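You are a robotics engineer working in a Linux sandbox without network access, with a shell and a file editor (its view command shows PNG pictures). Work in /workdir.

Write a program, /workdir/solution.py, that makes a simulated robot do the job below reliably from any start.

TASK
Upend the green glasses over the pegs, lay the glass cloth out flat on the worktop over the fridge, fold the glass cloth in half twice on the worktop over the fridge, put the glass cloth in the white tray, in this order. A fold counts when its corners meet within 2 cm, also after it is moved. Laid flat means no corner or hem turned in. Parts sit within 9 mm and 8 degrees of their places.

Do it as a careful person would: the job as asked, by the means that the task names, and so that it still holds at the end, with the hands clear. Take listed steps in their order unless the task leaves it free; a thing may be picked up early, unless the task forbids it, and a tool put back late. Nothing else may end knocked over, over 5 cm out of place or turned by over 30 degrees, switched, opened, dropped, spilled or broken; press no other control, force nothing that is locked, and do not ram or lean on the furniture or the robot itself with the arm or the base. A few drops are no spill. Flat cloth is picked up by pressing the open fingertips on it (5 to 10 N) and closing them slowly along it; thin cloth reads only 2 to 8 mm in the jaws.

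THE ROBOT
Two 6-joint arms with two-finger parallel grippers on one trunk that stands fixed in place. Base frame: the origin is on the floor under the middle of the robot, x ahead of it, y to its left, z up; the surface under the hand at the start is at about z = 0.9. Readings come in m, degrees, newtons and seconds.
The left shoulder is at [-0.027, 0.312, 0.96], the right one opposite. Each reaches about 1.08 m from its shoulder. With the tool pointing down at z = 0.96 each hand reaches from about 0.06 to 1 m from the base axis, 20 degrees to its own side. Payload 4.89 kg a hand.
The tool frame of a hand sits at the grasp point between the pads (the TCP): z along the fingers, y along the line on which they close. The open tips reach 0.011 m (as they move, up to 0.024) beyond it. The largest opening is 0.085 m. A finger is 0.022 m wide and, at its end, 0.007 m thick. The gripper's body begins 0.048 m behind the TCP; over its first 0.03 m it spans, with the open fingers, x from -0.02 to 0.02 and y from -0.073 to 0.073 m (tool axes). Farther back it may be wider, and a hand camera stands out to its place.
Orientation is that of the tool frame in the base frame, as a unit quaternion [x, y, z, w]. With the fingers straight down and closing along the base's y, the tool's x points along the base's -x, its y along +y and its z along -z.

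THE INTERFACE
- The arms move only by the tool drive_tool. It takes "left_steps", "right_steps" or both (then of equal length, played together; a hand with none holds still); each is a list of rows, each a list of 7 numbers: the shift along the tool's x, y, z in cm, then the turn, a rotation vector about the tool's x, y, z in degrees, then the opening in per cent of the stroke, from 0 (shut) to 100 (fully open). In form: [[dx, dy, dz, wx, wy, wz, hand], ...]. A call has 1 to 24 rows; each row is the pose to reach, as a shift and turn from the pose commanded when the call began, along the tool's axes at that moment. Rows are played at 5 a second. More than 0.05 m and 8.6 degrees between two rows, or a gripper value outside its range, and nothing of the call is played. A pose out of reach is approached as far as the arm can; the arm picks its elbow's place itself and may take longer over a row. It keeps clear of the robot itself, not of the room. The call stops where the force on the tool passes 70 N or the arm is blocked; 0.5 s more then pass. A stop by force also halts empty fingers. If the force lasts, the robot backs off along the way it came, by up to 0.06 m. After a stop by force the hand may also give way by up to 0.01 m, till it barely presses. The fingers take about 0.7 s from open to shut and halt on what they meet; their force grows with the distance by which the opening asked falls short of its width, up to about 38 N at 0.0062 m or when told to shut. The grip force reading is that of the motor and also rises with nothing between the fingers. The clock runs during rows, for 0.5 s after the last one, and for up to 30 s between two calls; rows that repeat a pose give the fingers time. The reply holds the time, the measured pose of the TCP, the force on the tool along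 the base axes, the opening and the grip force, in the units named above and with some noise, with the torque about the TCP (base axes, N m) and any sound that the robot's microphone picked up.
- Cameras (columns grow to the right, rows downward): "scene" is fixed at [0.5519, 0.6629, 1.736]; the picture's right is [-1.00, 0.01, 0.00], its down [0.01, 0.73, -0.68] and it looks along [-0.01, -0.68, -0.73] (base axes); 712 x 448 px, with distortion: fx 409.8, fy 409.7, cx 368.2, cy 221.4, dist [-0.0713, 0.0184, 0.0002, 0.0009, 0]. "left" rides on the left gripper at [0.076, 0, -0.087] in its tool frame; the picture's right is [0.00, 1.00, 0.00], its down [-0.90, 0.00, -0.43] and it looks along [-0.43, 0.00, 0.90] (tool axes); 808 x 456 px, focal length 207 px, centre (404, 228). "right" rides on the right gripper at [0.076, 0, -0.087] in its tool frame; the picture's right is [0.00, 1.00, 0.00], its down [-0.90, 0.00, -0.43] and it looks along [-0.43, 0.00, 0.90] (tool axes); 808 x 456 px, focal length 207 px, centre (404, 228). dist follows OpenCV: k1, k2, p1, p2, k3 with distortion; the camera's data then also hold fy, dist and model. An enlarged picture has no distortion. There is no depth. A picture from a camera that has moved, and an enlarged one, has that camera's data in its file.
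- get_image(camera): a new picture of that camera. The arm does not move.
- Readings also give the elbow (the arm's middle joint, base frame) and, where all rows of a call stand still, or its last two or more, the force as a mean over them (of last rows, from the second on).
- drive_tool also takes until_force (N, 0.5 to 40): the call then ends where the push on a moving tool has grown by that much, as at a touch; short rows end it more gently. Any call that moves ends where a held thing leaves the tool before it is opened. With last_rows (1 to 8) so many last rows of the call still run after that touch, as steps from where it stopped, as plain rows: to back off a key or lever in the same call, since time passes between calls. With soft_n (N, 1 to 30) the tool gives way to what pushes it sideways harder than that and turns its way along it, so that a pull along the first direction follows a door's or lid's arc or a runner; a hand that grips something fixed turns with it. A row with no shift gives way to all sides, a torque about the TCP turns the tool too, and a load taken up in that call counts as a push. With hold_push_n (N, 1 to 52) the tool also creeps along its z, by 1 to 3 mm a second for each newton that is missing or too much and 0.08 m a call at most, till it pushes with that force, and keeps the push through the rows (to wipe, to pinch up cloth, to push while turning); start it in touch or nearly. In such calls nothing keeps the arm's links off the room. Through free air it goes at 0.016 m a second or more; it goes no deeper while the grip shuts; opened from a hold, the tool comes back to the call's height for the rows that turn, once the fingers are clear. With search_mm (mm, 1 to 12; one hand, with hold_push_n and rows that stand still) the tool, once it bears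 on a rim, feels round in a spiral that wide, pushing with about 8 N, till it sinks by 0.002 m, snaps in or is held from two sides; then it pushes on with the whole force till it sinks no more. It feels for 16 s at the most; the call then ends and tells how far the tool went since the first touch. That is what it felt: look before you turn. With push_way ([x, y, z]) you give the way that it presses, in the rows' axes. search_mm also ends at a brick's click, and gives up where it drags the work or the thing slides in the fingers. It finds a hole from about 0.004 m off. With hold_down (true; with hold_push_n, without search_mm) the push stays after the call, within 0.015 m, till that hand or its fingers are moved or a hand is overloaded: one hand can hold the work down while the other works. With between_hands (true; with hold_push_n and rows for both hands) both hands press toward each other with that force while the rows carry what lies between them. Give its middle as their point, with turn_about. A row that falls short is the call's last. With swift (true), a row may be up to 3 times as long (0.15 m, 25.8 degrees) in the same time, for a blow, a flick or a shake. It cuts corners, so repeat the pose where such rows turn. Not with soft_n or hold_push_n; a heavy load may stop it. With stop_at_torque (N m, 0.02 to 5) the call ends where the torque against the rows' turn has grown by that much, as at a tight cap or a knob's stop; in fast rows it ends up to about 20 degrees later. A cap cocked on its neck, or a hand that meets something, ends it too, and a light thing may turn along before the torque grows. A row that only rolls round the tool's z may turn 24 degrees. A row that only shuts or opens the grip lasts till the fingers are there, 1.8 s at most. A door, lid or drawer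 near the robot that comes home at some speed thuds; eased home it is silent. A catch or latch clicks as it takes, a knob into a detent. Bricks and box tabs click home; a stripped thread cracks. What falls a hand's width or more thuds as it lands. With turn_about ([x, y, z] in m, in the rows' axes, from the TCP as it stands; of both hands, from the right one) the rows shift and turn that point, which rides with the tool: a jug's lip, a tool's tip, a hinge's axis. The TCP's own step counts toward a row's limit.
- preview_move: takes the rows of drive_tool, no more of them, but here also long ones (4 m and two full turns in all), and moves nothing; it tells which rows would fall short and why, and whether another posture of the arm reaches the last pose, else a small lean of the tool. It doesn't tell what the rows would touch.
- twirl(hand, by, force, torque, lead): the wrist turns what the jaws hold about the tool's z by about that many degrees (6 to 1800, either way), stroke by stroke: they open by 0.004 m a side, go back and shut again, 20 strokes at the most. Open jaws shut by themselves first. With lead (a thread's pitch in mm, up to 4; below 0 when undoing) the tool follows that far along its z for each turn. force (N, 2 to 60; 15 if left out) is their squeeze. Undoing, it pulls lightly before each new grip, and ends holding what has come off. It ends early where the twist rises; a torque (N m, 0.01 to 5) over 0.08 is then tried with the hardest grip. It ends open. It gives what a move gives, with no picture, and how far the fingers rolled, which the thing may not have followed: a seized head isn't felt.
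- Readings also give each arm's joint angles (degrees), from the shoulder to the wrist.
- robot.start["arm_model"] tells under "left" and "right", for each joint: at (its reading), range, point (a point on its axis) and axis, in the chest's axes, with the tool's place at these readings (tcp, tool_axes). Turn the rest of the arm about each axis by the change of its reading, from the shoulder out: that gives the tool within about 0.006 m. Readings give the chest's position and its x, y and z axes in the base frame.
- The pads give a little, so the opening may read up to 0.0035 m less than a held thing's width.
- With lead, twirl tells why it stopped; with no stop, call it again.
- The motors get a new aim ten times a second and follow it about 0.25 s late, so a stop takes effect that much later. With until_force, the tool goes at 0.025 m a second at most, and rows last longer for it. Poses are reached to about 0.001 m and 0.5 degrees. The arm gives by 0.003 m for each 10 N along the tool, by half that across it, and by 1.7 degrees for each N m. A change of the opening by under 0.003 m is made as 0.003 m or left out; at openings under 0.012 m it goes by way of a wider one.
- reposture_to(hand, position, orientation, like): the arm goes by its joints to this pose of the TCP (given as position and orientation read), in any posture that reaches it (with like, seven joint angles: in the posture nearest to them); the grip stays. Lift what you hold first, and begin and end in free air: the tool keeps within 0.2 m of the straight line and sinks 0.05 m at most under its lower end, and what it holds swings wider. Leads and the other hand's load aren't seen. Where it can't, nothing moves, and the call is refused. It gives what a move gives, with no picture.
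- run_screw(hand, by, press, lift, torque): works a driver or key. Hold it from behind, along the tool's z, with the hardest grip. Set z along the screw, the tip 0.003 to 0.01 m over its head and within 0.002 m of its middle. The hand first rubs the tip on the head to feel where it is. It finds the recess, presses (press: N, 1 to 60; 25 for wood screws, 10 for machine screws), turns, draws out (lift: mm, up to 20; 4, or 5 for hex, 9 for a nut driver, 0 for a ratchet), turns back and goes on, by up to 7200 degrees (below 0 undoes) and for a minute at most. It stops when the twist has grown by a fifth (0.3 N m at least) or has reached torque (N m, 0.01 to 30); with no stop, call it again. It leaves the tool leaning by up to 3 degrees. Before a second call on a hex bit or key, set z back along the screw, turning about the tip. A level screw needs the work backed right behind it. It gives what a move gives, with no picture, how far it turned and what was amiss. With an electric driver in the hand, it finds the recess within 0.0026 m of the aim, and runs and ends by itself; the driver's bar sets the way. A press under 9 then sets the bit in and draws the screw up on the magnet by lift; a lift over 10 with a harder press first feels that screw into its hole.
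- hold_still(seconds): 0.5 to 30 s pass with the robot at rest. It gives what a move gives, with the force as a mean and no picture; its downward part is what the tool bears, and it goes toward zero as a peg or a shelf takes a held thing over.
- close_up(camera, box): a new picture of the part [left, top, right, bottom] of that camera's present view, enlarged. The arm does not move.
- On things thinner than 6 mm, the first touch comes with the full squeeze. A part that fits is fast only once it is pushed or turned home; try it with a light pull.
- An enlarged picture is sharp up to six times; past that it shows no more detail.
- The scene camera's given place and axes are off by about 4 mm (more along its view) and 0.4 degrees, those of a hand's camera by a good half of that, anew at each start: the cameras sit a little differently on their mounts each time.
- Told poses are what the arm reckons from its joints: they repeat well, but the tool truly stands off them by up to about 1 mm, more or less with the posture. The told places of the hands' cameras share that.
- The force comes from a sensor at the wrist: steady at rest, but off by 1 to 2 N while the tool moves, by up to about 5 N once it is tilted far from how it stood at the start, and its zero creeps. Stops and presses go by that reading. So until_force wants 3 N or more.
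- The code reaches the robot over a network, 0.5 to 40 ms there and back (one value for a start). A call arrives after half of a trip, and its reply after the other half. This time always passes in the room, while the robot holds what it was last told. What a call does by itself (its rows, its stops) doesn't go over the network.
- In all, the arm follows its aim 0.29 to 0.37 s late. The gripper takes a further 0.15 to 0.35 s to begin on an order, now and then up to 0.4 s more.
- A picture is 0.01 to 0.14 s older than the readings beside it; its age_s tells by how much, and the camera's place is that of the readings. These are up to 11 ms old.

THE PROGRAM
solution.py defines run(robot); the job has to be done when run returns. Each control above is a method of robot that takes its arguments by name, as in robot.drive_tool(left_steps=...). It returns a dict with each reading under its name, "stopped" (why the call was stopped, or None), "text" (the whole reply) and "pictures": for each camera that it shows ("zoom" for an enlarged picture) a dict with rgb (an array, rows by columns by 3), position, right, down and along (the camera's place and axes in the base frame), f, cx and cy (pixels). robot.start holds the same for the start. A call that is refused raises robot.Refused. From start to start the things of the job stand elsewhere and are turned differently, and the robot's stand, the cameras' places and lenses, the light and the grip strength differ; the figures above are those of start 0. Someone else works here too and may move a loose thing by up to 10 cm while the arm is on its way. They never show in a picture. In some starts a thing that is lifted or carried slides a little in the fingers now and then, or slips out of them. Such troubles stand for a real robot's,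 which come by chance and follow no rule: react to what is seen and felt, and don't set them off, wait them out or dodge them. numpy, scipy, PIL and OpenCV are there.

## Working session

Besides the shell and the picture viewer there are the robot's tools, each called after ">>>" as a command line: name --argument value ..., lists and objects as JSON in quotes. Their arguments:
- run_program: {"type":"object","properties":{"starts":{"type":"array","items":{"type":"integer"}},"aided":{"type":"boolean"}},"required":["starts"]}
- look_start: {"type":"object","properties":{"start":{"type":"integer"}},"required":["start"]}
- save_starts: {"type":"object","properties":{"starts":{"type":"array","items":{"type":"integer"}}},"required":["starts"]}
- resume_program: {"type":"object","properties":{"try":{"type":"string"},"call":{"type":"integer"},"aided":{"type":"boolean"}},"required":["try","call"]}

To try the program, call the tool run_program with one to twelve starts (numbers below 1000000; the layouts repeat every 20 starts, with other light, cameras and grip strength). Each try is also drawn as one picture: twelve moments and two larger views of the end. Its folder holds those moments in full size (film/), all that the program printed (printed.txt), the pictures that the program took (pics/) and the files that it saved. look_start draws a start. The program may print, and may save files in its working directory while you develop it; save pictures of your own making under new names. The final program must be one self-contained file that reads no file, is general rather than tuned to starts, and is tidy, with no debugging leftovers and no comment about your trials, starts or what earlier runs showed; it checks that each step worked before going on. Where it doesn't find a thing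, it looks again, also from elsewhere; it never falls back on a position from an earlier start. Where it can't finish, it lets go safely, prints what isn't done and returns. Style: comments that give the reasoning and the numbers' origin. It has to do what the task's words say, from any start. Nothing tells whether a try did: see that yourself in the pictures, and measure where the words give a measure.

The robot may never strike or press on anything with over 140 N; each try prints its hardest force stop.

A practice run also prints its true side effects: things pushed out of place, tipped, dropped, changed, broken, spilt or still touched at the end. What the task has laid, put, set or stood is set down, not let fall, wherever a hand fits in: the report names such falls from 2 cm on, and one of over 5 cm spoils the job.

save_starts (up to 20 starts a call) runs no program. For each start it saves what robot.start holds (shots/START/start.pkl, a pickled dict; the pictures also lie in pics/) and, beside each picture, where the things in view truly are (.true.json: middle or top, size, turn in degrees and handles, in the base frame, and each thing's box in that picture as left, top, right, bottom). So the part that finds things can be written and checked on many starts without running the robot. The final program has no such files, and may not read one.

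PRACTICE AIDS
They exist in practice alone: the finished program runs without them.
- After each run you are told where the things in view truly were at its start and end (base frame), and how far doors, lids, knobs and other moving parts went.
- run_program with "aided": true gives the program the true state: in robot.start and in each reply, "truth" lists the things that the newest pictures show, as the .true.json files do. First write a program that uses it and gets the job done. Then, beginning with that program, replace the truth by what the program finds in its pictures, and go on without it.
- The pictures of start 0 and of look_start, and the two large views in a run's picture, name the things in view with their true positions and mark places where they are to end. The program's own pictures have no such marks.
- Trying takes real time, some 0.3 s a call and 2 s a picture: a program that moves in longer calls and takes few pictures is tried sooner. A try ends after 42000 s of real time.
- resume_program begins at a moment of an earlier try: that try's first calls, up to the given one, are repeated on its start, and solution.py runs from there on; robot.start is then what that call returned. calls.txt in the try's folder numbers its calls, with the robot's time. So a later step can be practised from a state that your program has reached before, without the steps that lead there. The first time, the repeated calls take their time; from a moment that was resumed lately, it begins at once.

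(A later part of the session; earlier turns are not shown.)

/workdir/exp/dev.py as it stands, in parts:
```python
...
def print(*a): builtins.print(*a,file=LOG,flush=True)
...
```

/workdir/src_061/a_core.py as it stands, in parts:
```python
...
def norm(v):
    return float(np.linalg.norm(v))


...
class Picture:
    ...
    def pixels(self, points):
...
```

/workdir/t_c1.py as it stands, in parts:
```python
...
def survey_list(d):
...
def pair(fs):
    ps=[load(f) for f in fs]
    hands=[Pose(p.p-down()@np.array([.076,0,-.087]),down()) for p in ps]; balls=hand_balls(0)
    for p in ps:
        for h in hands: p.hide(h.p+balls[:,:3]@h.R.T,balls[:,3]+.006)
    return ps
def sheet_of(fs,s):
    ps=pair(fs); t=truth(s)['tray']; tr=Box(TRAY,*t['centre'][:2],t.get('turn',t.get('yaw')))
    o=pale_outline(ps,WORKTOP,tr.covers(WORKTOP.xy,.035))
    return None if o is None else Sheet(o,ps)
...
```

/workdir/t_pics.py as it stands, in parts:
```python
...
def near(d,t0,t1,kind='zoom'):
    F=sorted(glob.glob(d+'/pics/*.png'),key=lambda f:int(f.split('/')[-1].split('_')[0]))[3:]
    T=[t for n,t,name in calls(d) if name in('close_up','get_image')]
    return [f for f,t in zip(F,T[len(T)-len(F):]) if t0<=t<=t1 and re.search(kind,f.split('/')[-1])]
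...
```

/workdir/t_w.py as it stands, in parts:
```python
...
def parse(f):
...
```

```bash
cd /workdir; diff <(cat src_057/*.py) <(cat src_060/*.py) | cut -c1-200 | head -150; ls -d runs/059* runs/060*; cat t_cj.py; python t_cj.py 061 3
```

```text
619c619
<     if not (0.11 < max(size) < 0.18 and min(size) < 0.075):
---
>     if not (0.11 < max(size) < 0.21 and min(size) < 0.08):
1373c1373
<             if hem.half < 0.09:
---
>             if hem.half < 0.07:
1479c1479
<         place = sheet.far_hold()
---
>         place = np.maximum(sheet.far_hold(), (FRONT_EDGE + 0.055, SIDE_WALL))
1512c1512
<         elif self.just == "draped" and sheet.share > 0.5:
---
>         elif self.just == "draped" and sheet.share > 0.5 and min(sheet.sides) > 0.12:
1532a1533,1534
>         if min(xy[0] for xy, _ in presses.values()) < FRONT_EDGE + 0.05:
>             raise Trouble("a finger would miss the worktop")
1597c1599
<             if all(-0.008 < x < 0.005 and abs(abs(y) - half) < 0.02 for x, y in (end - goal for end in ends.values())):
---
>             if all(-0.012 < x < 0.005 and abs(abs(y) - half) < 0.02 for x, y in (end - goal for end in ends.values())):
1632c1634
<         for more in (0, 0.005, 0.01):
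---
>         for more in (0, 0.004, 0.008):
1726c1728
<             place = self.tray.middle + (ahead - free / 2 + 0.019, 0.004) @ self.tray.axes
---
>             place = self.tray.middle + (ahead - free / 2 + 0.019, 0.008) @ self.tray.axes
1798a1801
>                 self.just = None
runs/059_start118
runs/060_start122
from t_w import *
for d in sorted(glob.glob(f'runs/{sys.argv[1]}_*')):
    P=[e for e in parse(d+'/log.txt') if e['sec']=='flat']; print('==',d[5:]); n=0
    for e in P:
        if e['n']=='#':
            if re.match('span|mishap',e['text']): print('     ',e['text'][:80])
            continue
        if e['n']=='survey':
            n+=1
            if n>int(sys.argv[2]): break
        if e['n'] in('pinched','hang') or (e['n']=='survey' and n>2): print(' ',e['t'],e['n'],v(e['L']),e['wl'],v(e['R']),e['wr'],'|',e['open'],*(map(v,e['C'][:2]) if e['C'] is not None else []))
        if e['n']=='dropped': break
== 061_start124
  345 pinched (603,-124,6) 51.9 (431,-265,1) 0.0 | 0.48 (430,-277,1) (641,-135,3)
  359 pinched (604,-124,6) 51.9 (428,-260,1) 2.0 | 0.49 (427,-278,1) (643,-134,3)
  369 pinched (605,-125,1) 2.7 (428,-260,1) 2.0 | 0.49 (428,-278,1) (620,-128,1)
      span 0.354 [-0.2 -2.7  0.1] [-0.1  2.1 -0.6]
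  382 hang (500,240,359) 2.3 (500,-120,360) 2.0 | 0.17 (519,-128,358) (508,245,346)
  395 survey (570,211,336) 0.0 (560,-231,325) 0.0 | 0.78 (379,-147,1) (363,245,3)
== 061_start125
  346 pinched (589,-121,5) 52.0 (442,-261,2) 2.1 | 0.43 (444,-268,0) (629,-146,3)
  350 pinched (589,-121,1) 2.3 (442,-261,2) 2.1 | 0.43 (444,-268,0) (607,-133,2)
      span 0.341 [ 0.1 -2.2  0. ] [-0.5  2.4 -0.4]
  363 hang (500,234,360) 2.3 (500,-113,359) 2.1 | 0.17 (514,-116,357) (508,241,341)
== 061_start126
  347 pinched (595,-121,4) 52.0 (433,-263,1) 2.0 | 0.48 (436,-274,0) (642,-134,3)
  352 pinched (596,-122,1) 2.4 (433,-263,1) 2.0 | 0.48 (436,-274,0) (619,-128,3)
      span 0.334 [ 0.  -2.4  0.1] [-0.6  3.2 -0.1]
  364 hang (499,230,361) 2.4 (501,-110,360) 2.0 | 0.18 (506,-105,347) (510,242,337)
== 061_start127
  347 pinched (598,-123,6) 52.3 (429,-266,0) 1.2 | 0.48 (429,-278,1) (642,-137,3)
  360 pinched (599,-122,6) 52.3 (427,-259,0) 7.7 | 0.48 (427,-282,1) (644,-136,3)
  364 pinched (600,-123,1) 2.9 (427,-259,0) 7.7 | 0.48 (427,-282,1) (622,-130,2)
      span 0.33 [ 0.6 -2.4 -0.6] [ 0.   3.  -0.3]
  376 hang (500,228,359) 2.9 (500,-107,360) 7.2 | 0.19 (511,-109,342) (508,236,341)
== 061_start128
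  415 pinched (592,-127,6) 52.0 (453,-261,1) 0.0 | 0.43 (453,-272,1) (628,-150,3)
  427 pinched (593,-127,7) 52.0 (457,-258,1) 6.8 | 0.44 (457,-280,1) (632,-152,3)
  432 pinched (595,-128,2) 2.3 (457,-258,1) 6.8 | 0.44 (457,-280,1) (609,-140,1)
      span 0.331 [-0.2 -2.4 -0.4] [0.2 2.6 0.2]
  445 hang (500,229,359) 2.3 (500,-108,360) 2.3 | 0.2 (514,-120,347) (517,238,354)
  458 survey (571,211,336) 0.0 (560,-231,326) 0.0 | 0.71 (377,-142,3) (370,243,2)
== 061_start129
  375 pinched (595,-132,7) 51.9 (457,-254,2) 1.5 | 0.44 (456,-267,1) (634,-146,3)
  380 pinched (596,-133,1) 2.4 (457,-254,2) 1.5 | 0.43 (456,-267,1) (612,-137,1)
      span 0.37 [ 0.1 -2.2 -0.1] [-0.2  3.  -0.6]
  395 hang (500,248,360) 2.4 (500,-128,360) 1.3 | 0.15 (497,-134,334) (506,259,345)
      mishap the cloth is not in the fingers 402
  408 survey (571,210,335) 0.0 (560,-230,326) 0.0 | 0.74 (539,-97,3) (361,265,2)
  423 pinched (543,309,6) 52.4 (609,-65,2) 2.4 | 0.72 (556,-111,4) (373,250,2)
  428 pinched (543,308,1) 2.0 (609,-63,2) 2.4 | 0.69 (559,-102,4) (387,264,2)
      span 0.369 [ 0.1 -3.3  0.7] [-0.4  2.4 -0.5]
  432 hang (501,247,356) 2.0 (502,-128,357) 2.4 | 0.19 (464,-180,111) (472,241,117)
== 061_start130
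  345 pinched (598,-128,5) 52.0 (425,-259,1) 2.0 | 0.47 (430,-276,1) (636,-147,3)
  350 pinched (598,-128,2) 2.3 (425,-259,1) 2.0 | 0.47 (430,-276,1) (612,-138,2)
      span 0.352 [ 0.2 -2.1 -0.9] [ 0.   3.  -0.3]
  362 hang (501,239,360) 2.3 (501,-119,360) 2.0 | 0.17 (520,-118,342) (512,245,343)
  376 survey (570,210,336) 0.0 (559,-231,325) 0.0 | 0.83 (377,-129,5) (351,236,2)
== 061_start131
  346 pinched (571,-174,6) 52.5 (409,-255,1) 1.7 | 0.44 (405,-267,1) (604,-202,3)
  350 pinched (572,-174,0) 2.6 (409,-255,1) 1.7 | 0.44 (405,-267,1) (588,-184,1)
      mishap the cloth is not in the fingers 355
  378 survey (569,208,333) 0.0 (558,-230,324) 0.0 | 0.46 (568,-17,1) (523,301,3)
      mishap a corner of the cloth is not where it was 384
== 061_start132
  348 pinched (596,-128,6) 52.8 (428,-257,1) 0.4 | 0.47 (426,-268,1) (637,-145,3)
  362 pinched (596,-129,7) 52.8 (429,-253,1) 2.4 | 0.48 (429,-273,1) (638,-145,3)
  367 pinched (597,-129,1) 2.4 (429,-253,1) 2.4 | 0.48 (429,-273,1) (614,-137,1)
      span 0.32 [ 0.1 -2.4 -0.2] [ 0.   2.9 -0.1]
  378 hang (499,223,359) 2.4 (500,-103,360) 2.4 | 0.2 (513,-112,341) (513,234,358)
== 061_start133
  378 pinched (594,-129,6) 52.4 (432,-263,1) 2.0 | 0.45 (437,-276,0) (634,-145,3)
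  383 pinched (595,-130,1) 2.9 (432,-263,1) 2.0 | 0.45 (437,-276,0) (611,-137,2)
      span 0.344 [-0.1 -2.5  0. ] [0.2 2.8 0. ]
  396 hang (500,235,359) 2.4 (500,-115,360) 2.0 | 0.17 (509,-112,348) (507,241,341)
== 061_start134
  419 pinched (595,-130,6) 52.0 (435,-271,1) 2.0 | 0.46 (440,-283,0) (633,-152,3)
  423 pinched (596,-131,2) 2.4 (435,-271,1) 2.0 | 0.45 (440,-283,0) (611,-142,1)
      span 0.337 [-0.2 -3.5  0.9] [0.  2.3 0. ]
  436 hang (500,232,360) 2.4 (499,-111,360) 2.0 | 0.17 (506,-105,347) (518,238,350)
  450 survey (571,211,335) 0.0 (561,-231,327) 0.0 | 0.76 (382,-130,3) (379,254,14)
== 061_start135
  357 pinched (600,-123,6) 52.7 (432,-268,1) 1.9 | 0.47 (435,-280,0) (643,-137,3)
  362 pinched (601,-123,1) 1.9 (432,-268,1) 1.9 | 0.47 (435,-280,0) (619,-130,3)
      span 0.335 [-0.1 -2.3 -0.8] [0.6 2.4 0.1]
  374 hang (500,231,360) 1.9 (500,-111,359) 1.9 | 0.17 (507,-106,346) (513,239,337)
  388 survey (571,210,336) 0.0 (561,-230,327) 0.0 | 0.82 (386,-130,3) (374,249,4)
```

```bash
cd /workdir; sed -n '/== flat/,$p' runs/061_start129/log.txt | grep -v 'dent\|blunt' | cut -c1-200 | sed -n 12,110p
```

```text
395 hang L(500,248,360)w2.4 R(500,-128,360)w1.3 T 0.15 (497,-134,334) (506,259,345) (486,307,105) (496,-120,80) D 497 463
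   mishap the cloth is not in the fingers 402
   S 0.712 (421,200,440,255) (639,-93)135L89 (568,342)-129S45
408 survey L(571,210,335)w0.0 R(560,-230,326)w0.0 T 0.74 (539,-97,3) (361,265,2) (568,341,1) (641,-95,1) D 439 456
   option False (0, 0) 100 (639,-93) 0.95 (568,342) 0.87 4.5
   tip (568,342) (569,342)
   tip (639,-93) (639,-94)
423 pinched L(543,309,6)w52.4 R(609,-65,2)w2.4 T 0.72 (556,-111,4) (373,250,2) (578,325,1) (624,-77,1) D 437 412
428 pinched L(543,308,1)w2.0 R(609,-63,2)w2.4 T 0.69 (559,-102,4) (387,264,2) (562,306,1) (623,-76,1) D 408 414
   span 0.369 [ 0.1 -3.3  0.7] [-0.4  2.4 -0.5]
432 hang L(501,247,356)w2.0 R(502,-128,357)w2.4 T 0.19 (464,-180,111) (472,241,117) (510,238,341) (511,-135,338) D 479 438
439 laid L(350,246,8)w2.0 R(351,-127,8)w2.4 T 0.7 (520,-180,1) (538,221,1) (368,239,2) (367,-140,2) D 446 399
   S 0.675 (427,220,430,197) (537,252)-138S45
448 survey L(570,211,336)w0.0 R(560,-231,326)w0.0 T 0.7 (520,-181,1) (538,221,1) (381,252,3) (367,-140,2) D 455 399
462 shoved L(590,215,1)w85.5 R(590,-95,2)w85.5 T 0.98 (694,-162,1) (687,241,1) (412,293,1) (390,-137,1) D 535 481
   S 0.952 (432,301,385,315) (392,-136)46S59 (693,-160)129L44 (413,296)-49L89
467 survey L(567,210,332)w0.0 R(559,-230,322)w0.0 T 0.99 (695,-162,1) (687,241,1) (412,293,1) (390,-137,1) D 536 481
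478 shoved L(690,101,1)w86.0 R(387,98,1)w86.0 T 0.99 (322,-69,1) (723,-23,1) (749,254,1) (319,238,1) D 535 481
   S 0.95 (307,388,304,430) (322,-66)44L88 (751,247)-141L52 (320,241)-41S88
482 survey L(570,212,330)w0.0 R(560,-232,319)w0.0 T 1.0 (321,-69,1) (723,-23,1) (750,253,1) (319,239,1) D 536 482
493 shoved L(538,250,0)w86.4 R(539,-50,1)w86.0 T 0.98 (371,317,1) (416,-85,1) (689,-111,1) (675,318,1) D 533 479
   S 0.946 (388,310,428,302) (687,-112)136L89 (674,317)-128S59 (372,320)-45L90
500 survey L(569,210,335)w0.0 R(560,-230,325)w0.0 T 0.98 (371,318,1) (414,-85,1) (689,-113,1) (676,318,1) D 536 481
516 shoved L(587,213,0)w86.4 R(587,-95,1)w86.4 T 1.0 (361,288,1) (367,-136,11) (665,-158,1) (667,272,1) D 540 507
   S 0.965 (428,302,427,305) (364,-144)48S78 (664,-155)135L89 (667,273)-132S61 (362,291)-51L90
522 survey L(570,210,336)w0.0 R(561,-230,326)w0.0 T 1.0 (361,288,1) (367,-136,11) (666,-158,1) (668,272,1) D 540 507
   curl (-4,8,-4,-5)
   reversed
532 shoved L(686,101,1)w86.0 R(388,100,1)w86.0 T 0.98 (755,264,1) (332,238,11) (323,-56,1) (756,-33,1) D 538 503
   S 0.954 (302,429,290,423) (324,-52)46L88 (754,-30)145S64
538 survey L(570,210,336)w0.0 R(560,-230,325)w0.0 T 0.99 (756,263,1) (332,239,11) (323,-56,1) (755,-35,1) D 538 504
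549 shoved L(537,249,1)w86.0 R(539,-49,1)w86.4 T 0.98 (702,-119,1) (671,304,11) (378,310,1) (408,-123,1) D 538 502
   S 0.95 (433,290,431,292) (409,-120)53S79 (699,-117)136L53 (379,313)-41L90
554 survey L(568,210,332)w0.0 R(563,-229,322)w0.0 T 0.99 (701,-120,1) (671,304,11) (378,310,1) (407,-123,1) D 538 502
570 shoved L(588,215,0)w86.4 R(589,-97,1)w86.4 T 1.0 (667,-160,1) (663,264,11) (369,290,2) (362,-142,1) D 540 506
   S 0.966 (432,303,426,299) (363,-139)48S89 (667,-155)134L46 (369,294)-47L90
576 survey L(569,210,336)w0.0 R(560,-231,326)w0.0 T 1.0 (668,-160,1) (664,264,11) (369,291,2) (361,-142,1) D 541 507
586 shoved L(691,101,1)w86.0 R(387,99,1)w86.0 T 0.99 (318,-70,1) (741,-40,11) (750,254,1) (317,234,1) D 540 505
   S 0.958 (303,428,293,431) (319,-67)44L88 (750,-41)141S68 (751,249)-139L56 (318,236)-39S89
591 survey L(570,211,330)w0.0 R(560,-233,318)w0.0 T 0.99 (318,-70,1) (741,-41,11) (750,254,1) (317,234,1) D 540 505
602 shoved L(539,251,1)w86.0 R(540,-50,1)w86.0 T 0.98 (373,321,1) (399,-102,11) (692,-112,2) (664,320,1) D 538 498
   S 0.946 (428,298,430,290) (691,-112)135L89 (664,319)-124S83 (375,324)-46L89
607 survey L(569,211,332)w0.0 R(561,-231,322)w0.0 T 0.98 (373,321,1) (397,-101,11) (691,-113,2) (665,319,1) D 538 498
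623 shoved L(588,214,0)w86.8 R(587,-97,1)w86.8 T 0.99 (373,296,1) (365,-127,11) (664,-160,1) (665,273,1) D 541 500
   S 0.955 (428,304,430,292) (360,-135)46S78 (663,-157)134L88 (664,273)-129S89 (373,299)-52L89
629 survey L(569,210,336)w0.0 R(559,-229,326)w0.0 T 1.0 (373,296,1) (366,-127,11) (664,-160,1) (666,273,1) D 541 500
   curl (-4,5,-4,-5)
638 shoved L(613,228,1)w86.0 R(410,-85,1)w86.0 T 0.99 (377,292,1) (364,-132,11) (663,-157,2) (669,280,1) D 532 513
   S 0.953 (432,302,432,291) (360,-141)47S70 (662,-155)135L89 (668,278)-130S77 (378,295)-52L90
644 survey L(570,210,331)w0.0 R(561,-229,321)w0.0 T 0.99 (377,292,1) (364,-133,11) (664,-158,2) (670,278,1) D 534 513
654 shoved L(690,101,1)w86.0 R(387,99,2)w85.5 T 0.96 (751,263,1) (327,234,11) (334,-64,2) (766,-9,1) D 530 502
   S 0.93 (306,432,266,424) (334,-62)49L89 (764,-5)153S64
659 survey L(570,212,331)w0.0 R(560,-231,320)w0.0 T 0.97 (751,263,1) (327,234,11) (334,-64,2) (766,-10,1) D 530 502
670 shoved L(538,251,1)w86.4 R(541,-52,1)w86.4 T 0.94 (696,-117,1) (672,307,11) (376,304,2) (426,-129,1) D 529 501
   S 0.918 (435,266,430,297) (427,-126)58S87 (694,-115)138L53 (377,307)-40L90
676 survey L(570,210,336)w0.0 R(560,-231,325)w0.0 T 0.95 (695,-118,1) (673,306,11) (376,304,2) (425,-129,1) D 529 501
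692 shoved L(587,215,1)w86.4 R(588,-96,1)w86.4 T 0.99 (666,-158,1) (662,265,11) (367,288,1) (358,-145,1) D 537 511
   S 0.963 (433,304,429,294) (360,-143)46S64 (665,-154)138L41 (368,291)-47L90
698 survey L(571,210,336)w0.0 R(561,-230,326)w0.0 T 0.99 (666,-159,1) (662,265,11) (368,288,1) (358,-145,1) D 537 511
   option True (0, 0) 89 (368,291) 0.9 (360,-143) 0.91 3.2
   tip (368,291) (364,291)
   tip (360,-143) (361,-145)
710 pinched L(393,260,7)w52.8 R(390,-115,2)w2.4 T 0.98 (655,-174,1) (653,249,11) (359,275,1) (376,-126,1) D 538 466
715 pinched L(394,259,1)w6.9 R(390,-114,2)w2.4 T 0.97 (652,-170,1) (644,255,11) (376,258,0) (376,-126,1) D 509 466
   span 0.369 [-0.1 -2.9  0.2] [-0.9  2.4 -0.3]
720 hang L(500,247,356)w6.0 R(500,-128,356)w2.4 T 0.21 (512,-188,119) (495,239,123) (488,246,343) (491,-131,337) D 489 427
727 laid L(351,246,9)w2.4 R(349,-127,8)w2.4 T 0.87 (583,-178,1) (524,219,6) (337,232,1) (332,-136,1) D 478 404
   S 0.833 (411,276,436,214)
735 survey L(570,211,336)w0.0 R(558,-231,327)w0.0 T 0.89 (583,-178,1) (524,219,6) (336,243,1) (318,-153,1) D 488 425
750 shoved L(590,219,1)w85.5 R(590,-98,2)w85.5 T 0.96 (678,-155,1) (679,259,1) (428,312,1) (382,-106,1) D 530 471
   S 0.935 (422,295,407,287) (384,-104)38S50 (676,-158)116L84 (429,316)-51L82
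756 survey L(569,210,336)w0.0 R(559,-230,326)w0.0 T 0.97 (679,-155,1) (679,259,1) (428,313,1) (382,-106,1) D 531 471
   curl (-3,-2,1,48)
765 shoved L(655,208,1)w85.5 R(437,-64,1)w86.0 T 0.97 (683,-155,1) (682,258,1) (431,310,1) (381,-112,1) D 529 477
   S 0.933 (425,302,405,290) (383,-109)39S87 (681,-155)122L91 (432,313)-51L88
770 survey L(569,211,331)w0.0 R(561,-230,321)w0.0 T 0.97 (683,-155,1) (683,258,1) (431,309,1) (381,-112,1) D 528 478
780 shoved L(684,101,1)w86.0 R(387,99,1)w86.0 T 0.94 (316,-63,1) (735,-19,2) (744,244,1) (319,229,1) D 527 484
   S 0.919 (292,407,286,423) (315,-60)41L89 (319,231)-39S53
785 survey L(569,212,330)w0.0 R(562,-231,318)w0.0 T 0.94 (316,-63,1) (735,-20,2) (744,244,1) (319,229,1) D 527 485
796 shoved L(533,247,1)w86.0 R(536,-47,1)w86.0 T 0.94 (373,316,1) (424,-101,2) (677,-111,1) (665,315,1) D 524 481
   S 0.907 (408,284,422,289) (675,-109)137L64 (663,313)-132S88 (375,320)-48L90
801 survey L(568,209,333)w0.0 R(561,-230,321)w0.0 T 0.95 (373,316,1) (423,-100,2) (677,-112,1) (666,314,1) D 525 480
817 shoved L(587,210,0)w86.8 R(587,-91,1)w86.4 T 0.97 (374,293,1) (365,-136,13) (665,-154,1) (662,271,1) D 533 504
   S 0.947 (431,306,422,288) (362,-141)47S89 (665,-151)137L65 (662,271)-132S88 (376,296)-52L90
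823 survey L(569,210,336)w0.0 R(559,-230,326)w0.0 T 0.98 (375,293,1) (365,-136,13) (666,-154,1) (664,271,1) D 533 505
   curl (-4,10,-5,-5)
   reversed
834 shoved L(690,101,1)w86.0 R(388,99,1)w86.0 T 0.97 (753,262,1) (325,236,13) (331,-61,1) (757,-18,1) D 531 501
   S 0.934 (301,425,272,431) (330,-57)47L76 (755,-14)147S86 (754,255)-142L59 (320,245)-39S89
839 survey L(571,212,331)w0.0 R(561,-233,318)w0.0 T 0.97 (753,261,1) (326,239,13) (330,-60,1) (757,-19,1) D 531 502
849 shoved L(538,251,1)w86.0 R(539,-50,1)w86.0 T 0.95 (699,-117,1) (673,311,13) (378,304,1) (423,-121,1) D 529 499
   S 0.923 (426,271,432,297) (426,-118)56S86 (696,-117)134L88 (679,316)-131S90 (380,306)-42L85
856 survey L(570,210,336)w0.0 R(559,-230,326)w0.0 T 0.96 (697,-118,1) (675,310,13) (378,304,1) (423,-121,1) D 529 499
872 shoved L(588,216,0)w86.8 R(588,-97,1)w86.8 T 0.99 (664,-161,1) (663,269,13) (363,285,1) (361,-140,1) D 538 509
   S 0.959 (425,299,430,302) (363,-138)43S48 (661,-158)134L48 (666,275)-133S85 (364,288)-47L90
878 survey L(570,210,336)w0.0 R(560,-229,326)w0.0 T 0.99 (664,-161,1) (663,269,13) (363,285,1) (361,-140,1) D 538 509
886 shoved L(616,225,1)w85.5 R(414,-91,1)w86.0 T 0.99 (666,-159,1) (662,273,14) (363,283,1) (360,-144,1) D 536 515
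   S 0.96 (426,301,433,302) (364,-140)44S80 (665,-155)136L46 (667,281)-129S76 (365,287)-46L90
892 survey L(569,210,331)w0.0 R(561,-231,321)w0.0 T 0.99 (667,-158,1) (663,274,13) (364,283,1) (360,-142,1) D 535 515
```

```bash
cd /workdir; for n in 124 125 126 127 128 129 130 131 132 133 134 135; do echo "== $n"; grep -B4 'not where it was' runs/061_start$n/log.txt | grep 'tip\|option' | cut -c1-110 | head -8; done
```

```text
== 124
   option True (0, 0) 85 (545,388) 0.0 (493,122) 0.0 5.1
   tip (545,388) (543,292)
   tip (493,122) (502,114)
   option True (0, 0) 85 (546,388) 0.0 (493,122) 0.0 5.2
   tip (546,388) (544,290)
   tip (493,122) (504,113)
   option False (0, 0) 87 (417,23) 0.0 (455,367) 0.0 5.6
   tip (455,367) (492,358)
== 125
   option False (0, 180) 64 (378,112) 0.9 (511,373) 0.0 6.6
   tip (511,373) (480,348)
   tip (378,112) (381,108)
== 126
   option False (0, 0) 86 (496,-37) 0.81 (456,378) 0.0 1.7
   tip (456,378) (448,289)
   tip (496,-37) (495,-26)
   option False (0, 0) 85 (496,-38) 0.81 (467,387) 0.0 1.6
   tip (467,387) (450,297)
   tip (496,-38) (493,-31)
   option True (180, 0) 77 (566,386) 0.0 (430,-56) 0.0 7.1
   tip (566,386) (534,293)
== 127
== 128
   option True (180, 0) 92 (562,389) 0.0 (569,7) 0.0 6.7
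   tip (562,389) (522,292)
   tip (569,7) (568,11)
   option True (180, 0) 91 (563,389) 0.0 (569,7) 0.0 6.7
   tip (563,389) (522,293)
   tip (569,7) (568,11)
   option True (0, 0) 78 (466,389) 0.0 (419,128) 0.0 5.0
   tip (466,389) (457,295)
== 129
   option True (0, 0) 76 (546,389) 0.0 (417,44) 0.93 1.3
   tip (546,389) (564,315)
   tip (417,44) (420,41)
   option True (0, 0) 79 (499,389) 0.0 (417,46) 0.93 1.5
   tip (499,389) (481,329)
   tip (417,46) (419,44)
== 130
   option False (180, 180) 90 (540,91) 0.75 (549,385) 0.0 5.8
   tip (549,385) (541,287)
   tip (540,91) (538,96)
   option False (180, 180) 90 (541,92) 0.74 (548,389) 0.0 5.7
   tip (548,389) (536,292)
   tip (541,92) (537,95)
   option True (0, 0) 87 (471,389) 0.0 (471,112) 0.0 4.9
   tip (471,389) (477,293)
== 131
   option False (180, 0) 88 (566,-17) 0.94 (568,387) 0.0 2.7
   tip (568,387) (550,292)
   tip (566,-17) (563,-17)
   option False (180, 0) 88 (565,-17) 0.95 (568,389) 0.0 2.7
   tip (568,389) (549,292)
   tip (565,-17) (562,-17)
   option True (0, 0) 92 (458,389) 0.0 (501,-51) 0.0 6.9
   tip (458,389) (449,291)
== 132
   option True (180, 0) 74 (545,387) 0.0 (387,28) 0.86 2.1
   tip (545,387) (514,308)
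   tip (387,28) (389,29)
   option True (180, 0) 74 (548,379) 0.0 (388,28) 0.83 1.8
   tip (548,379) (515,308)
   tip (388,28) (389,29)
== 133
   option True (180, 0) 74 (551,388) 0.0 (386,-65) 0.0 7.8
   tip (551,388) (525,326)
   tip (386,-65) (397,-66)
   option True (180, 0) 72 (571,388) 0.0 (387,-66) 0.0 7.9
   tip (571,388) (524,326)
   tip (387,-66) (397,-67)
   option True (180, 0) 82 (550,389) 0.0 (498,7) 0.0 6.3
   tip (550,389) (525,327)
== 134
== 135
   option True (0, 0) 76 (537,388) 0.0 (386,-24) 0.87 2.2
   tip (537,388) (534,319)
   tip (386,-24) (391,-18)
   option True (0, 0) 75 (540,387) 0.0 (386,-25) 0.85 2.1
   tip (540,387) (534,318)
   tip (386,-25) (390,-18)
```

```bash
cd /workdir; cat t_c6.py; cat t_c1.py; grep -n 'survey\|option\|mishap' runs/061_start128/log.txt | cut -c1-170 | sed -n 14,60p
```

```text
# top views of the surveys of one start, with true corners and the sheet's candidates
from t_c1 import *
d=glob.glob(f'runs/{int(sys.argv[1]):03d}_start{sys.argv[2]}')[0]; s=int(sys.argv[2]); k=int(sys.argv[4]) if len(sys.argv)>4 else 400
L=survey_list(d); ims=[]
for i in eval(sys.argv[3]):
    if i>=len(L): break
    t,op,C,fs=L[i]; S=sheet_of(fs,s); a,b=pair(fs)
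    im=np.hstack([plan(b,.27,.8,-.3,0,k=k),plan(a,.27,.8,0,.4,k=k)]); im=np.clip(im*(150/np.percentile(im,95)*1.35),0,255).astype(np.uint8)
    cv2.putText(im,f"{i}:{t}",(3,14),0,.5,(0,255,255),1); px=lambda p:(int((p[1]+.3)*k),int((p[0]-.27)*k))
    for j,c in enumerate(C): cv2.putText(im,str(j),(px(c)[0]-4,px(c)[1]+4),0,.45,(0,255,0),1)
    if S:
        for c in S.corners: cv2.circle(im,px(c.p),9,(255,0,0),1)
    ims.append(im)
n=1400//ims[0].shape[1]; ims+=[ims[0]*0]*(-len(ims)%n)
cv2.imwrite('v/a.png',np.vstack([np.hstack(ims[i:i+n]) for i in range(0,len(ims),n)]))
# dataset of corner candidates from all surveys of the flat stage
from tools import *
import re,os
ns['print']=lambda *a:None; ns['mm']=lambda p:''
def calls(d): return [(int(l.split()[0]),float(l.split()[1]),l.split()[3]) for l in open(d+'/calls.txt') if l[0].isdigit()]
def survey_list(d):
    F=[f for f in sorted(glob.glob(d+'/pics/*.png'),key=lambda f:int(f.split('/')[-1].split('_')[0])) if not f.split('/')[-1].startswith('000_')]
    T=[t for n,t,name in calls(d) if name in('close_up','get_image')]
    FT=list(zip(F,T[len(T)-len(F):])) if len(T)>=len(F) else []
    out=[]
    for l in open(d+'/log.txt'):
        m=re.match(r'(\d+) survey L.* T ([\d.]+) (\(.*?\)) (\(.*?\)) (\(.*?\)) (\(.*?\))',l)
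        if not m: continue
        t=int(m.group(1)); C=np.array([eval(m.group(i)) for i in (3,4,5,6)])/1000
        fs=[f for f,tt in FT if t-1.2<=tt<=t+.6 and 'zoom' in f][:2]
        if len(fs)==2: out.append((t,float(m.group(2)),C,fs))
    return out
def pair(fs):
    ps=[load(f) for f in fs]
    hands=[Pose(p.p-down()@np.array([.076,0,-.087]),down()) for p in ps]; balls=hand_balls(0)
    for p in ps:
        for h in hands: p.hide(h.p+balls[:,:3]@h.R.T,balls[:,3]+.006)
    return ps
def sheet_of(fs,s):
    ps=pair(fs); t=truth(s)['tray']; tr=Box(TRAY,*t['centre'][:2],t.get('turn',t.get('yaw')))
    o=pale_outline(ps,WORKTOP,tr.covers(WORKTOP.xy,.035))
    return None if o is None else Sheet(o,ps)
if __name__=='__main__':
    D=[]
    for d in sorted(glob.glob('runs/0[3-6]*_start*')):
        r=int(d[5:8]); s=int(d.split('start')[1])
        if r<39 or not os.path.exists(d+'/log.txt'): continue
        for t,op,C,fs in survey_list(d):
            if op>.93 or op<.12: continue
            if max(norm(C[0]-C[3]),norm(C[1]-C[2]))<.04: continue
            p=load(fs[0])
            if abs(p.p[1]-.21)>.02 or p.K[0,0]>400: continue
            D.append((d,s,t,op,C,fs))
    pickle.dump(D,open('v/surveys.pkl','wb')); print(len(D))
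56:319 survey w 74 0
65:378 survey w 74 0
66:381 survey w 74 0
70:389 survey L(568,210,335)w0.0 R(560,-228,326)w0.0 T 0.28 (364,-347,1) (594,-361,3) (588,-199,1) (357,-215,1) D 268 278
72:402 survey L(568,209,335)w0.0 R(558,-230,325)w0.0 T 0.44 (452,-303,1) (626,-149,3) (633,-43,2) (373,-174,1) D 317 254
73:   option False (0, 180) 44 (450,-307) 0.9 (623,-154) 0.9 4.7
85:458 survey L(571,211,336)w0.0 R(560,-231,326)w0.0 T 0.71 (377,-142,3) (370,243,2) (510,277,1) (527,-142,1) D 440 416
90:478 survey L(569,210,336)w0.0 R(560,-230,326)w0.0 T 0.98 (391,-168,1) (396,260,1) (704,265,1) (698,-161,1) D 534 518
96:492 survey L(571,210,331)w0.0 R(559,-228,322)w0.0 T 1.0 (390,-168,1) (394,266,1) (704,267,1) (698,-164,1) D 536 527
101:506 survey L(572,211,330)w0.0 R(560,-230,322)w0.0 T 1.0 (390,-166,1) (393,268,1) (704,270,1) (698,-166,1) D 537 530
119:   mishap the cloth is not in the fingers 543
121:568 survey L(570,210,336)w0.0 R(561,-230,325)w0.0 T 0.31 (478,-323,2) (426,57,1) (488,102,1) (481,-19,25) D 425 97
124:   option True (0, 0) 96 (426,56) 0.92 (475,-329) 0.73 1.9
129:   mishap the cloth is not in the fingers 594
131:620 survey L(570,210,335)w0.0 R(560,-230,326)w0.0 T 0.21 (573,9,16) (468,305,9) (424,127,2) (495,254,17) D 191 58
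134:   option True (180, 0) 92 (562,389) 0.0 (569,7) 0.0 6.7
137:   mishap a corner of the cloth is not where it was 627
139:634 survey L(569,210,336)w0.0 R(560,-230,326)w0.0 T 0.21 (573,9,16) (468,305,9) (424,127,2) (495,254,17) D 191 58
142:   option True (180, 0) 91 (563,389) 0.0 (569,7) 0.0 6.7
145:   mishap a corner of the cloth is not where it was 641
147:649 survey L(570,210,335)w0.0 R(561,-230,325)w0.0 T 0.21 (573,9,16) (468,305,9) (424,127,2) (495,254,17) D 191 58
150:   option True (0, 0) 78 (466,389) 0.0 (419,128) 0.0 5.0
153:   mishap a corner of the cloth is not where it was 654
155:660 survey L(569,210,335)w0.0 R(560,-230,325)w0.0 T 0.21 (573,9,16) (468,305,9) (424,127,2) (495,254,17) D 191 58
161:701 survey L(570,210,333)w0.0 R(560,-230,325)w0.0 T 0.19 (589,193,1) (429,206,1) (494,272,64) (477,242,17) D 139 62
164:   option False (0, 0) 82 (457,154) 0.0 (466,389) 0.0 5.0
167:   mishap a corner of the cloth is not where it was 706
169:712 survey L(570,209,333)w0.0 R(560,-230,326)w0.0 T 0.19 (589,193,1) (429,206,1) (494,272,64) (477,242,17) D 139 62
175:749 survey L(572,211,332)w0.0 R(560,-230,325)w0.0 T 0.33 (445,42,1) (486,309,24) (388,264,5) (451,-42,5) D 229 353
178:   option True (0, 0) 95 (386,263) 0.73 (449,-46) 0.88 7.4
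187:796 survey L(570,210,337)w0.0 R(560,-230,326)w0.0 T 0.34 (434,14,1) (458,213,41) (320,237,1) (335,-117,4) D 250 354
193:833 survey L(570,210,332)w0.0 R(560,-230,326)w0.0 T 0.34 (473,54,1) (452,293,16) (491,206,1) (510,-33,1) G 95 97 all 331
199:865 survey L(571,210,332)w0.0 R(559,-230,325)w0.0 T 0.32 (499,299,1) (494,107,1) (523,-23,2) (481,278,1) D 323 171
202:   option False (0, 180) 104 (522,-30) 0.85 (437,311) 0.0 6.6
211:908 survey L(571,210,335)w0.0 R(559,-231,327)w0.0 T 0.81 (495,257,1) (583,-91,1) (343,-163,1) (351,211,1) D 447 381
216:930 survey L(569,210,336)w0.0 R(559,-230,326)w0.0 T 0.93 (631,285,1) (674,-112,5) (384,-143,1) (383,278,2) D 494 487
221:948 survey L(571,212,330)w0.0 R(559,-231,320)w0.0 T 0.92 (752,-11,1) (352,-40,4) (321,246,1) (747,238,2) D 502 483
224:964 survey L(570,210,336)w0.0 R(559,-230,326)w0.0 T 0.92 (437,-121,1) (405,277,4) (688,313,1) (685,-113,2) D 501 480
229:988 survey L(570,211,336)w0.0 R(560,-230,325)w0.0 T 0.97 (359,-166,2) (379,254,1) (671,274,1) (665,-151,3) D 539 496
234:1006 survey L(571,213,331)w0.0 R(560,-232,319)w0.0 T 0.96 (314,248,2) (733,243,1) (769,-40,1) (341,-56,2) D 538 493
237:1023 survey L(569,210,335)w0.0 R(559,-230,326)w0.0 T 0.94 (690,329,2) (687,-89,1) (407,-128,1) (388,296,2) D 538 487
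242:1047 survey L(570,210,336)w0.0 R(560,-230,326)w0.0 T 0.98 (670,273,1) (663,-145,1) (369,-174,1) (368,254,2) D 539 496
245:   option False (0, 0) 89 (671,-153) 0.91 (667,274) 0.95 5.0
258:1111 survey L(570,213,336)w0.0 R(561,-233,327)w0.0 T 0.71 (368,266,1) (378,-128,2) (542,-195,4) (566,225,22) D 493 400
263:1133 survey L(569,210,336)w0.0 R(560,-231,326)w0.0 T 0.96 (366,299,1) (364,-128,4) (671,-139,5) (670,264,22) D 534 498
269:1149 survey L(568,211,331)w0.0 R(561,-230,321)w0.0 T 0.99 (363,294,1) (354,-135,4) (655,-161,6) (666,265,22) D 541 508
274:1163 survey L(569,212,331)w0.0 R(561,-229,322)w0.0 T 0.99 (363,291,1) (351,-139,3) (654,-158,7) (668,269,23) D 535 517
```

```bash
cd /workdir; cat > t_ck.py <<'E'
from t_c1 import *
d=glob.glob(f'runs/{int(sys.argv[1]):03d}_start{sys.argv[2]}')[0]; s=int(sys.argv[2])
L=survey_list(d); ims=[]
for t,op,C,fs in L:
    if t not in eval(sys.argv[3]): continue
    S=sheet_of(fs,s); ps=pair(fs); row=[]
    for p in ps:
        im=cv2.cvtColor(p.rgb,cv2.COLOR_RGB2BGR).copy()
        px=p.pixels(np.c_[S.outline,np.full(len(S.outline),.902)]).astype(np.int32)
        cv2.polylines(im,[px],True,(255,0,0),1); row.append(im)
    ims.append(np.hstack(row))
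cv2.imwrite('v/a.png',np.vstack(ims))
E
python t_ck.py 61 128 "(620,701)"
```

```text
(no output)
```

View /workdir/v/a.png

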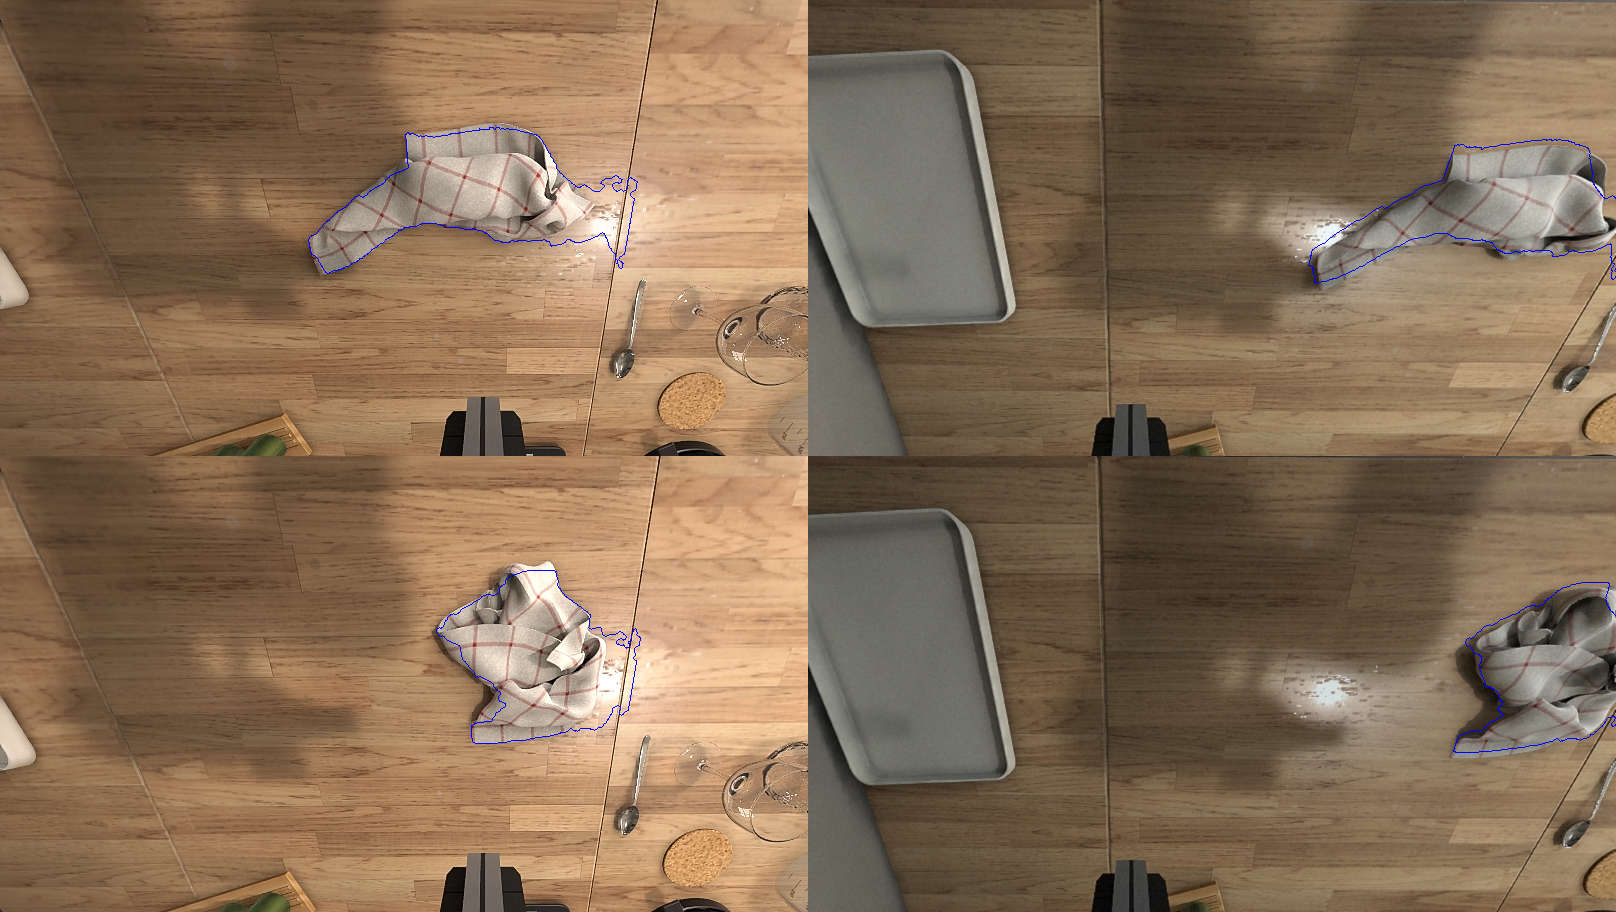

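```bash
cd /workdir; cat t_w.py | head -40; cat > t_cl.py <<'E'
# state at each fold 1 against the outcome
from t_w import *
for d in sorted(glob.glob('runs/05[4-9]_*')+glob.glob('runs/06*_*')):
    try: P=[e for e in parse(d+'/log.txt') if e['n']!='#' and e['C'] is not None]
    except Exception as x: continue
    for i,e in enumerate(P):
        if e['sec']=='fold1' and P[i-1]['sec']!='fold1':
            s=P[i-1]; C=np.array(s['C']); near=C[:,0]<C[:,0].mean(); left=C[:,1]>C[:,1].mean()
            z={('n' if near[j] else 'f')+('L' if left[j] else 'R'):int(C[j,2]) for j in range(4)}
            sc=next((x for x in P[i:] if x['n']=='scooped'),None)
            nx=next((x for x in P[i:] if x['n']=='survey'),None); last=P[-1]
            g=lambda C:(lambda C:(int(np.linalg.norm(C[0]-C[3])),int(np.linalg.norm(C[1]-C[2])),int(max(np.linalg.norm(a-b) for a in C for b in C))))(np.array(C))
            print(d[5:],s['t'],s['open'],[z.get(k) for k in('nL','nR','fL','fR')],'shear',int(np.linalg.norm(C[0]-C[2])-np.linalg.norm(C[1]-C[3])),'w',sc and (sc['wl'],sc['wr']),'f1',nx and g(nx['C'])[:2],'end',last['n'],g(last['C']))
E
python t_cl.py
```

```text
# whole-run table: corners at the key moments (mm)
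import re,sys,glob,numpy as np
np.set_printoptions(linewidth=220)
def parse(f):
    out=[]; sec='glass'
    for l in open(f):
        if l.startswith('== '): sec=l[3:].strip(); continue
        m=re.match(r'(\d+) (.*?) L\((.*?)\)w([\d.]+) R\((.*?)\)w([\d.]+)(?: T ([\d.]+) (.*))?',l)
        if m:
            C=np.array([[int(v) for v in c.split(',')] for c in re.findall(r'\((.*?)\)',m[8])]) if m[8] else None
            out.append(dict(sec=sec,t=int(m[1]),n=m[2],L=np.array(eval(m[3])),wl=float(m[4]),R=np.array(eval(m[5])),wr=float(m[6]),open=m[7],C=C))
        elif l.startswith('   '): out.append(dict(sec=sec,n='#',text=l.strip(),C=None))
    return out
def v(p): return '('+','.join(f'{x:.0f}' for x in p)+')'
if __name__=='__main__':
    for d in sorted(glob.glob(f'runs/{int(sys.argv[1]):03d}_*')):
        P=parse(d+'/log.txt'); print('==',d[-8:])
        for sec in sys.argv[2].split(','):
            for e in P:
                if e['sec']!=sec: continue
                if len(sys.argv)>3 and not re.search(sys.argv[3],e['n']+' '+e.get('text','')): continue
                if e['n']=='#': print('     ',e['text'][:150])
                else: print(' ',e['t'],e['n'],v(e['L']),e['wl'],v(e['R']),e['wr'],'|',e['open'],*(map(v,e['C']) if e['C'] is not None else []))
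054_start72 486 1.0 [1, 1, 1, 1] shear 4 w (2.0, 2.0) f1 (3, 9) end end (11, 6, 12)
054_start73 426 1.0 [1, 1, 1, 1] shear 6 w (2.3, 1.6) f1 (6, 10) end end (12, 11, 14)
054_start74 441 1.0 [1, 1, 1, 1] shear 5 w (1.5, 1.5) f1 (10, 7) end end (10, 7, 11)
054_start75 434 1.0 [1, 1, 1, 1] shear 6 w (2.0, 2.3) f1 (7, 7) end end (18, 4, 18)
054_start76 476 1.0 [1, 1, 4, 1] shear 6 w (2.0, 1.6) f1 (9, 6) end end (24, 14, 28)
054_start77 491 1.0 [1, 1, 2, 1] shear 6 w (2.4, 1.9) f1 (4, 5) end end (6, 13, 27)
054_start78 435 0.99 [1, 3, 1, 1] shear 4 w (1.6, 1.6) f1 (5, 8) end trouble (6, 8, 403)
054_start79 473 1.0 [1, 1, 1, 1] shear 6 w (1.6, 1.6) f1 (4, 9) end end (16, 8, 16)
054_start80 496 0.99 [23, 1, 1, 1] shear 16 w (2.4, 1.6) f1 (10, 52) end end (17, 53, 56)
054_start81 433 1.0 [1, 1, 1, 1] shear 7 w (2.0, 1.7) f1 (4, 10) end end (11, 8, 13)
054_start82 463 1.0 [1, 1, 1, 1] shear 7 w (1.9, 1.5) f1 (8, 4) end end (23, 14, 23)
054_start83 470 1.0 [1, 1, 1, 1] shear 7 w (1.6, 1.6) f1 (6, 12) end end (8, 9, 11)
055_start84 447 0.99 [1, 2, 1, 1] shear 4 w (2.0, 1.7) f1 (7, 6) end end (16, 5, 21)
055_start85 427 1.0 [1, 1, 1, 1] shear 5 w (2.0, 2.0) f1 (7, 7) end end (16, 8, 16)
055_start86 425 1.0 [1, 1, 1, 1] shear 5 w (2.0, 2.0) f1 (10, 4) end end (15, 2, 25)
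055_start87 424 1.0 [1, 1, 1, 1] shear 8 w (2.0, 2.0) f1 (11, 7) end end (15, 4, 20)
055_start89 531 1.0 [1, 1, 1, 1] shear 8 w (2.5, 2.5) f1 (8, 10) end end (15, 5, 15)
055_start90 449 1.0 [1, 1, 1, 1] shear 7 w (1.5, 2.0) f1 (11, 9) end end (11, 9, 15)
055_start91 424 1.0 [1, 3, 1, 1] shear 3 w (2.0, 2.0) f1 (8, 5) end end (16, 7, 17)
055_start96 417 1.0 [1, 10, 1, 1] shear 7 w (1.5, 2.0) f1 (5, 7) end end (10, 6, 20)
055_start97 461 1.0 [1, 2, 1, 1] shear 3 w (2.0, 1.6) f1 (10, 3) end end (11, 3, 15)
055_start98 472 1.0 [1, 1, 3, 1] shear 14 w (1.6, 1.6) f1 (4, 9) end end (5, 19, 34)
055_start99 444 1.0 [1, 1, 1, 1] shear 12 w (1.5, 1.5) f1 (21, 3) end end (19, 3, 25)
056_start101 451 1.0 [1, 4, 1, 1] shear 10 w (2.0, 1.5) f1 (15, 12) end end (16, 5, 40)
056_start102 420 1.0 [1, 5, 1, 1] shear 3 w (1.6, 1.6) f1 (10, 6) end end (7, 2, 13)
056_start104 424 1.0 [1, 3, 1, 1] shear 4 w (2.1, 2.1) f1 (6, 12) end end (5, 5, 10)
056_start105 420 0.99 [1, 6, 1, 1] shear 5 w (1.6, 1.9) f1 (12, 6) end end (11, 5, 15)
056_start107 432 0.99 [1, 7, 1, 1] shear 0 w (1.6, 1.6) f1 (5, 5) end end (6, 2, 6)
056_start108 430 0.99 [1, 2, 1, 1] shear 9 w (1.7, 2.0) f1 (8, 9) end end (14, 10, 23)
056_start109 423 1.0 [1, 7, 1, 1] shear 5 w (2.0, 1.6) f1 (7, 11) end end (9, 4, 11)
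056_start110 792 1.0 [1, 1, 1, 13] shear 10 w (2.0, 2.0) f1 None end trouble (8, 17, 439)
058_start112 540 1.0 [3, 5, 1, 1] shear 9 w (1.9, 1.5) f1 (6, 10) end end (6, 6, 11)
058_start113 432 1.0 [4, 1, 1, 1] shear 7 w (2.1, 2.3) f1 (4, 10) end end (4, 5, 11)
058_start114 436 1.0 [1, 1, 1, 1] shear 5 w (1.9, 1.9) f1 (5, 8) end end (3, 6, 6)
058_start115 408 1.0 [1, 1, 1, 1] shear 4 w (1.9, 1.9) f1 (5, 10) end end (6, 7, 12)
058_start116 426 1.0 [1, 1, 1, 1] shear 4 w (2.0, 1.6) f1 (8, 8) end end (6, 4, 9)
058_start117 564 1.0 [1, 1, 1, 1] shear 4 w (2.7, 1.9) f1 (8, 7) end end (5, 6, 9)
058_start118 767 0.99 [6, 1, 12, 3] shear 13 w (1.9, 1.9) f1 (7, 13) end end (3, 7, 26)
058_start119 424 1.0 [6, 1, 1, 1] shear 9 w (2.2, 2.2) f1 (7, 12) end end (3, 7, 15)
058_start120 426 1.0 [1, 1, 1, 1] shear 5 w (1.7, 2.0) f1 (8, 8) end end (7, 6, 12)
058_start121 896 0.99 [4, 1, 1, 11] shear 13 w (1.9, 1.6) f1 (12, 13) end trouble (13, 13, 437)
058_start122 581 0.97 [1, 3, 1, 4] shear 20 w (1.6, 2.4) f1 (30, 9) end end (29, 4, 31)
058_start123 414 1.0 [1, 1, 1, 1] shear 5 w (4.0, 2.5) f1 (6, 13) end end (5, 6, 9)
059_start118 621 1.0 [2, 1, 5, 1] shear 8 w (1.9, 1.9) f1 (8, 7) end end (12, 5, 12)
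061_start124 672 0.99 [4, 3, 1, 4] shear 0 w (1.6, 2.0) f1 (10, 3) end trouble (90, 66, 310)
061_start126 1160 0.99 [1, 1, 1, 7] shear 16 w (2.7, 1.5) f1 (309, 310) end trouble (301, 307, 543)
061_start127 591 0.98 [1, 1, 12, 4] shear 9 w (1.9, 1.7) f1 (14, 5) end end (10, 5, 12)
061_start128 506 1.0 [1, 1, 1, 1] shear 6 w (2.0, 2.0) f1 (304, 76) end end (28, 7, 28)
061_start129 906 0.98 [1, 1, 14, 1] shear 16 w (1.5, 1.5) f1 (18, 5) end trouble (54, 146, 266)
061_start130 426 1.0 [1, 1, 1, 1] shear 5 w (2.9, 2.0) f1 (6, 16) end trouble (242, 237, 480)
061_start131 948 0.96 [6, 2, 9, 23] shear 19 w (5.3, 5.3) f1 (224, 243) end trouble (12, 12, 439)
061_start132 683 0.99 [1, 13, 1, 2] shear 10 w (1.5, 2.0) f1 (8, 4) end end (5, 4, 10)
061_start134 613 1.0 [1, 1, 1, 1] shear 3 w (2.0, 1.6) f1 (197, 59) end end (5, 9, 15)
061_start135 439 1.0 [1, 1, 1, 1] shear 3 w (1.5, 1.5) f1 (6, 6) end trouble (300, 304, 534)
```

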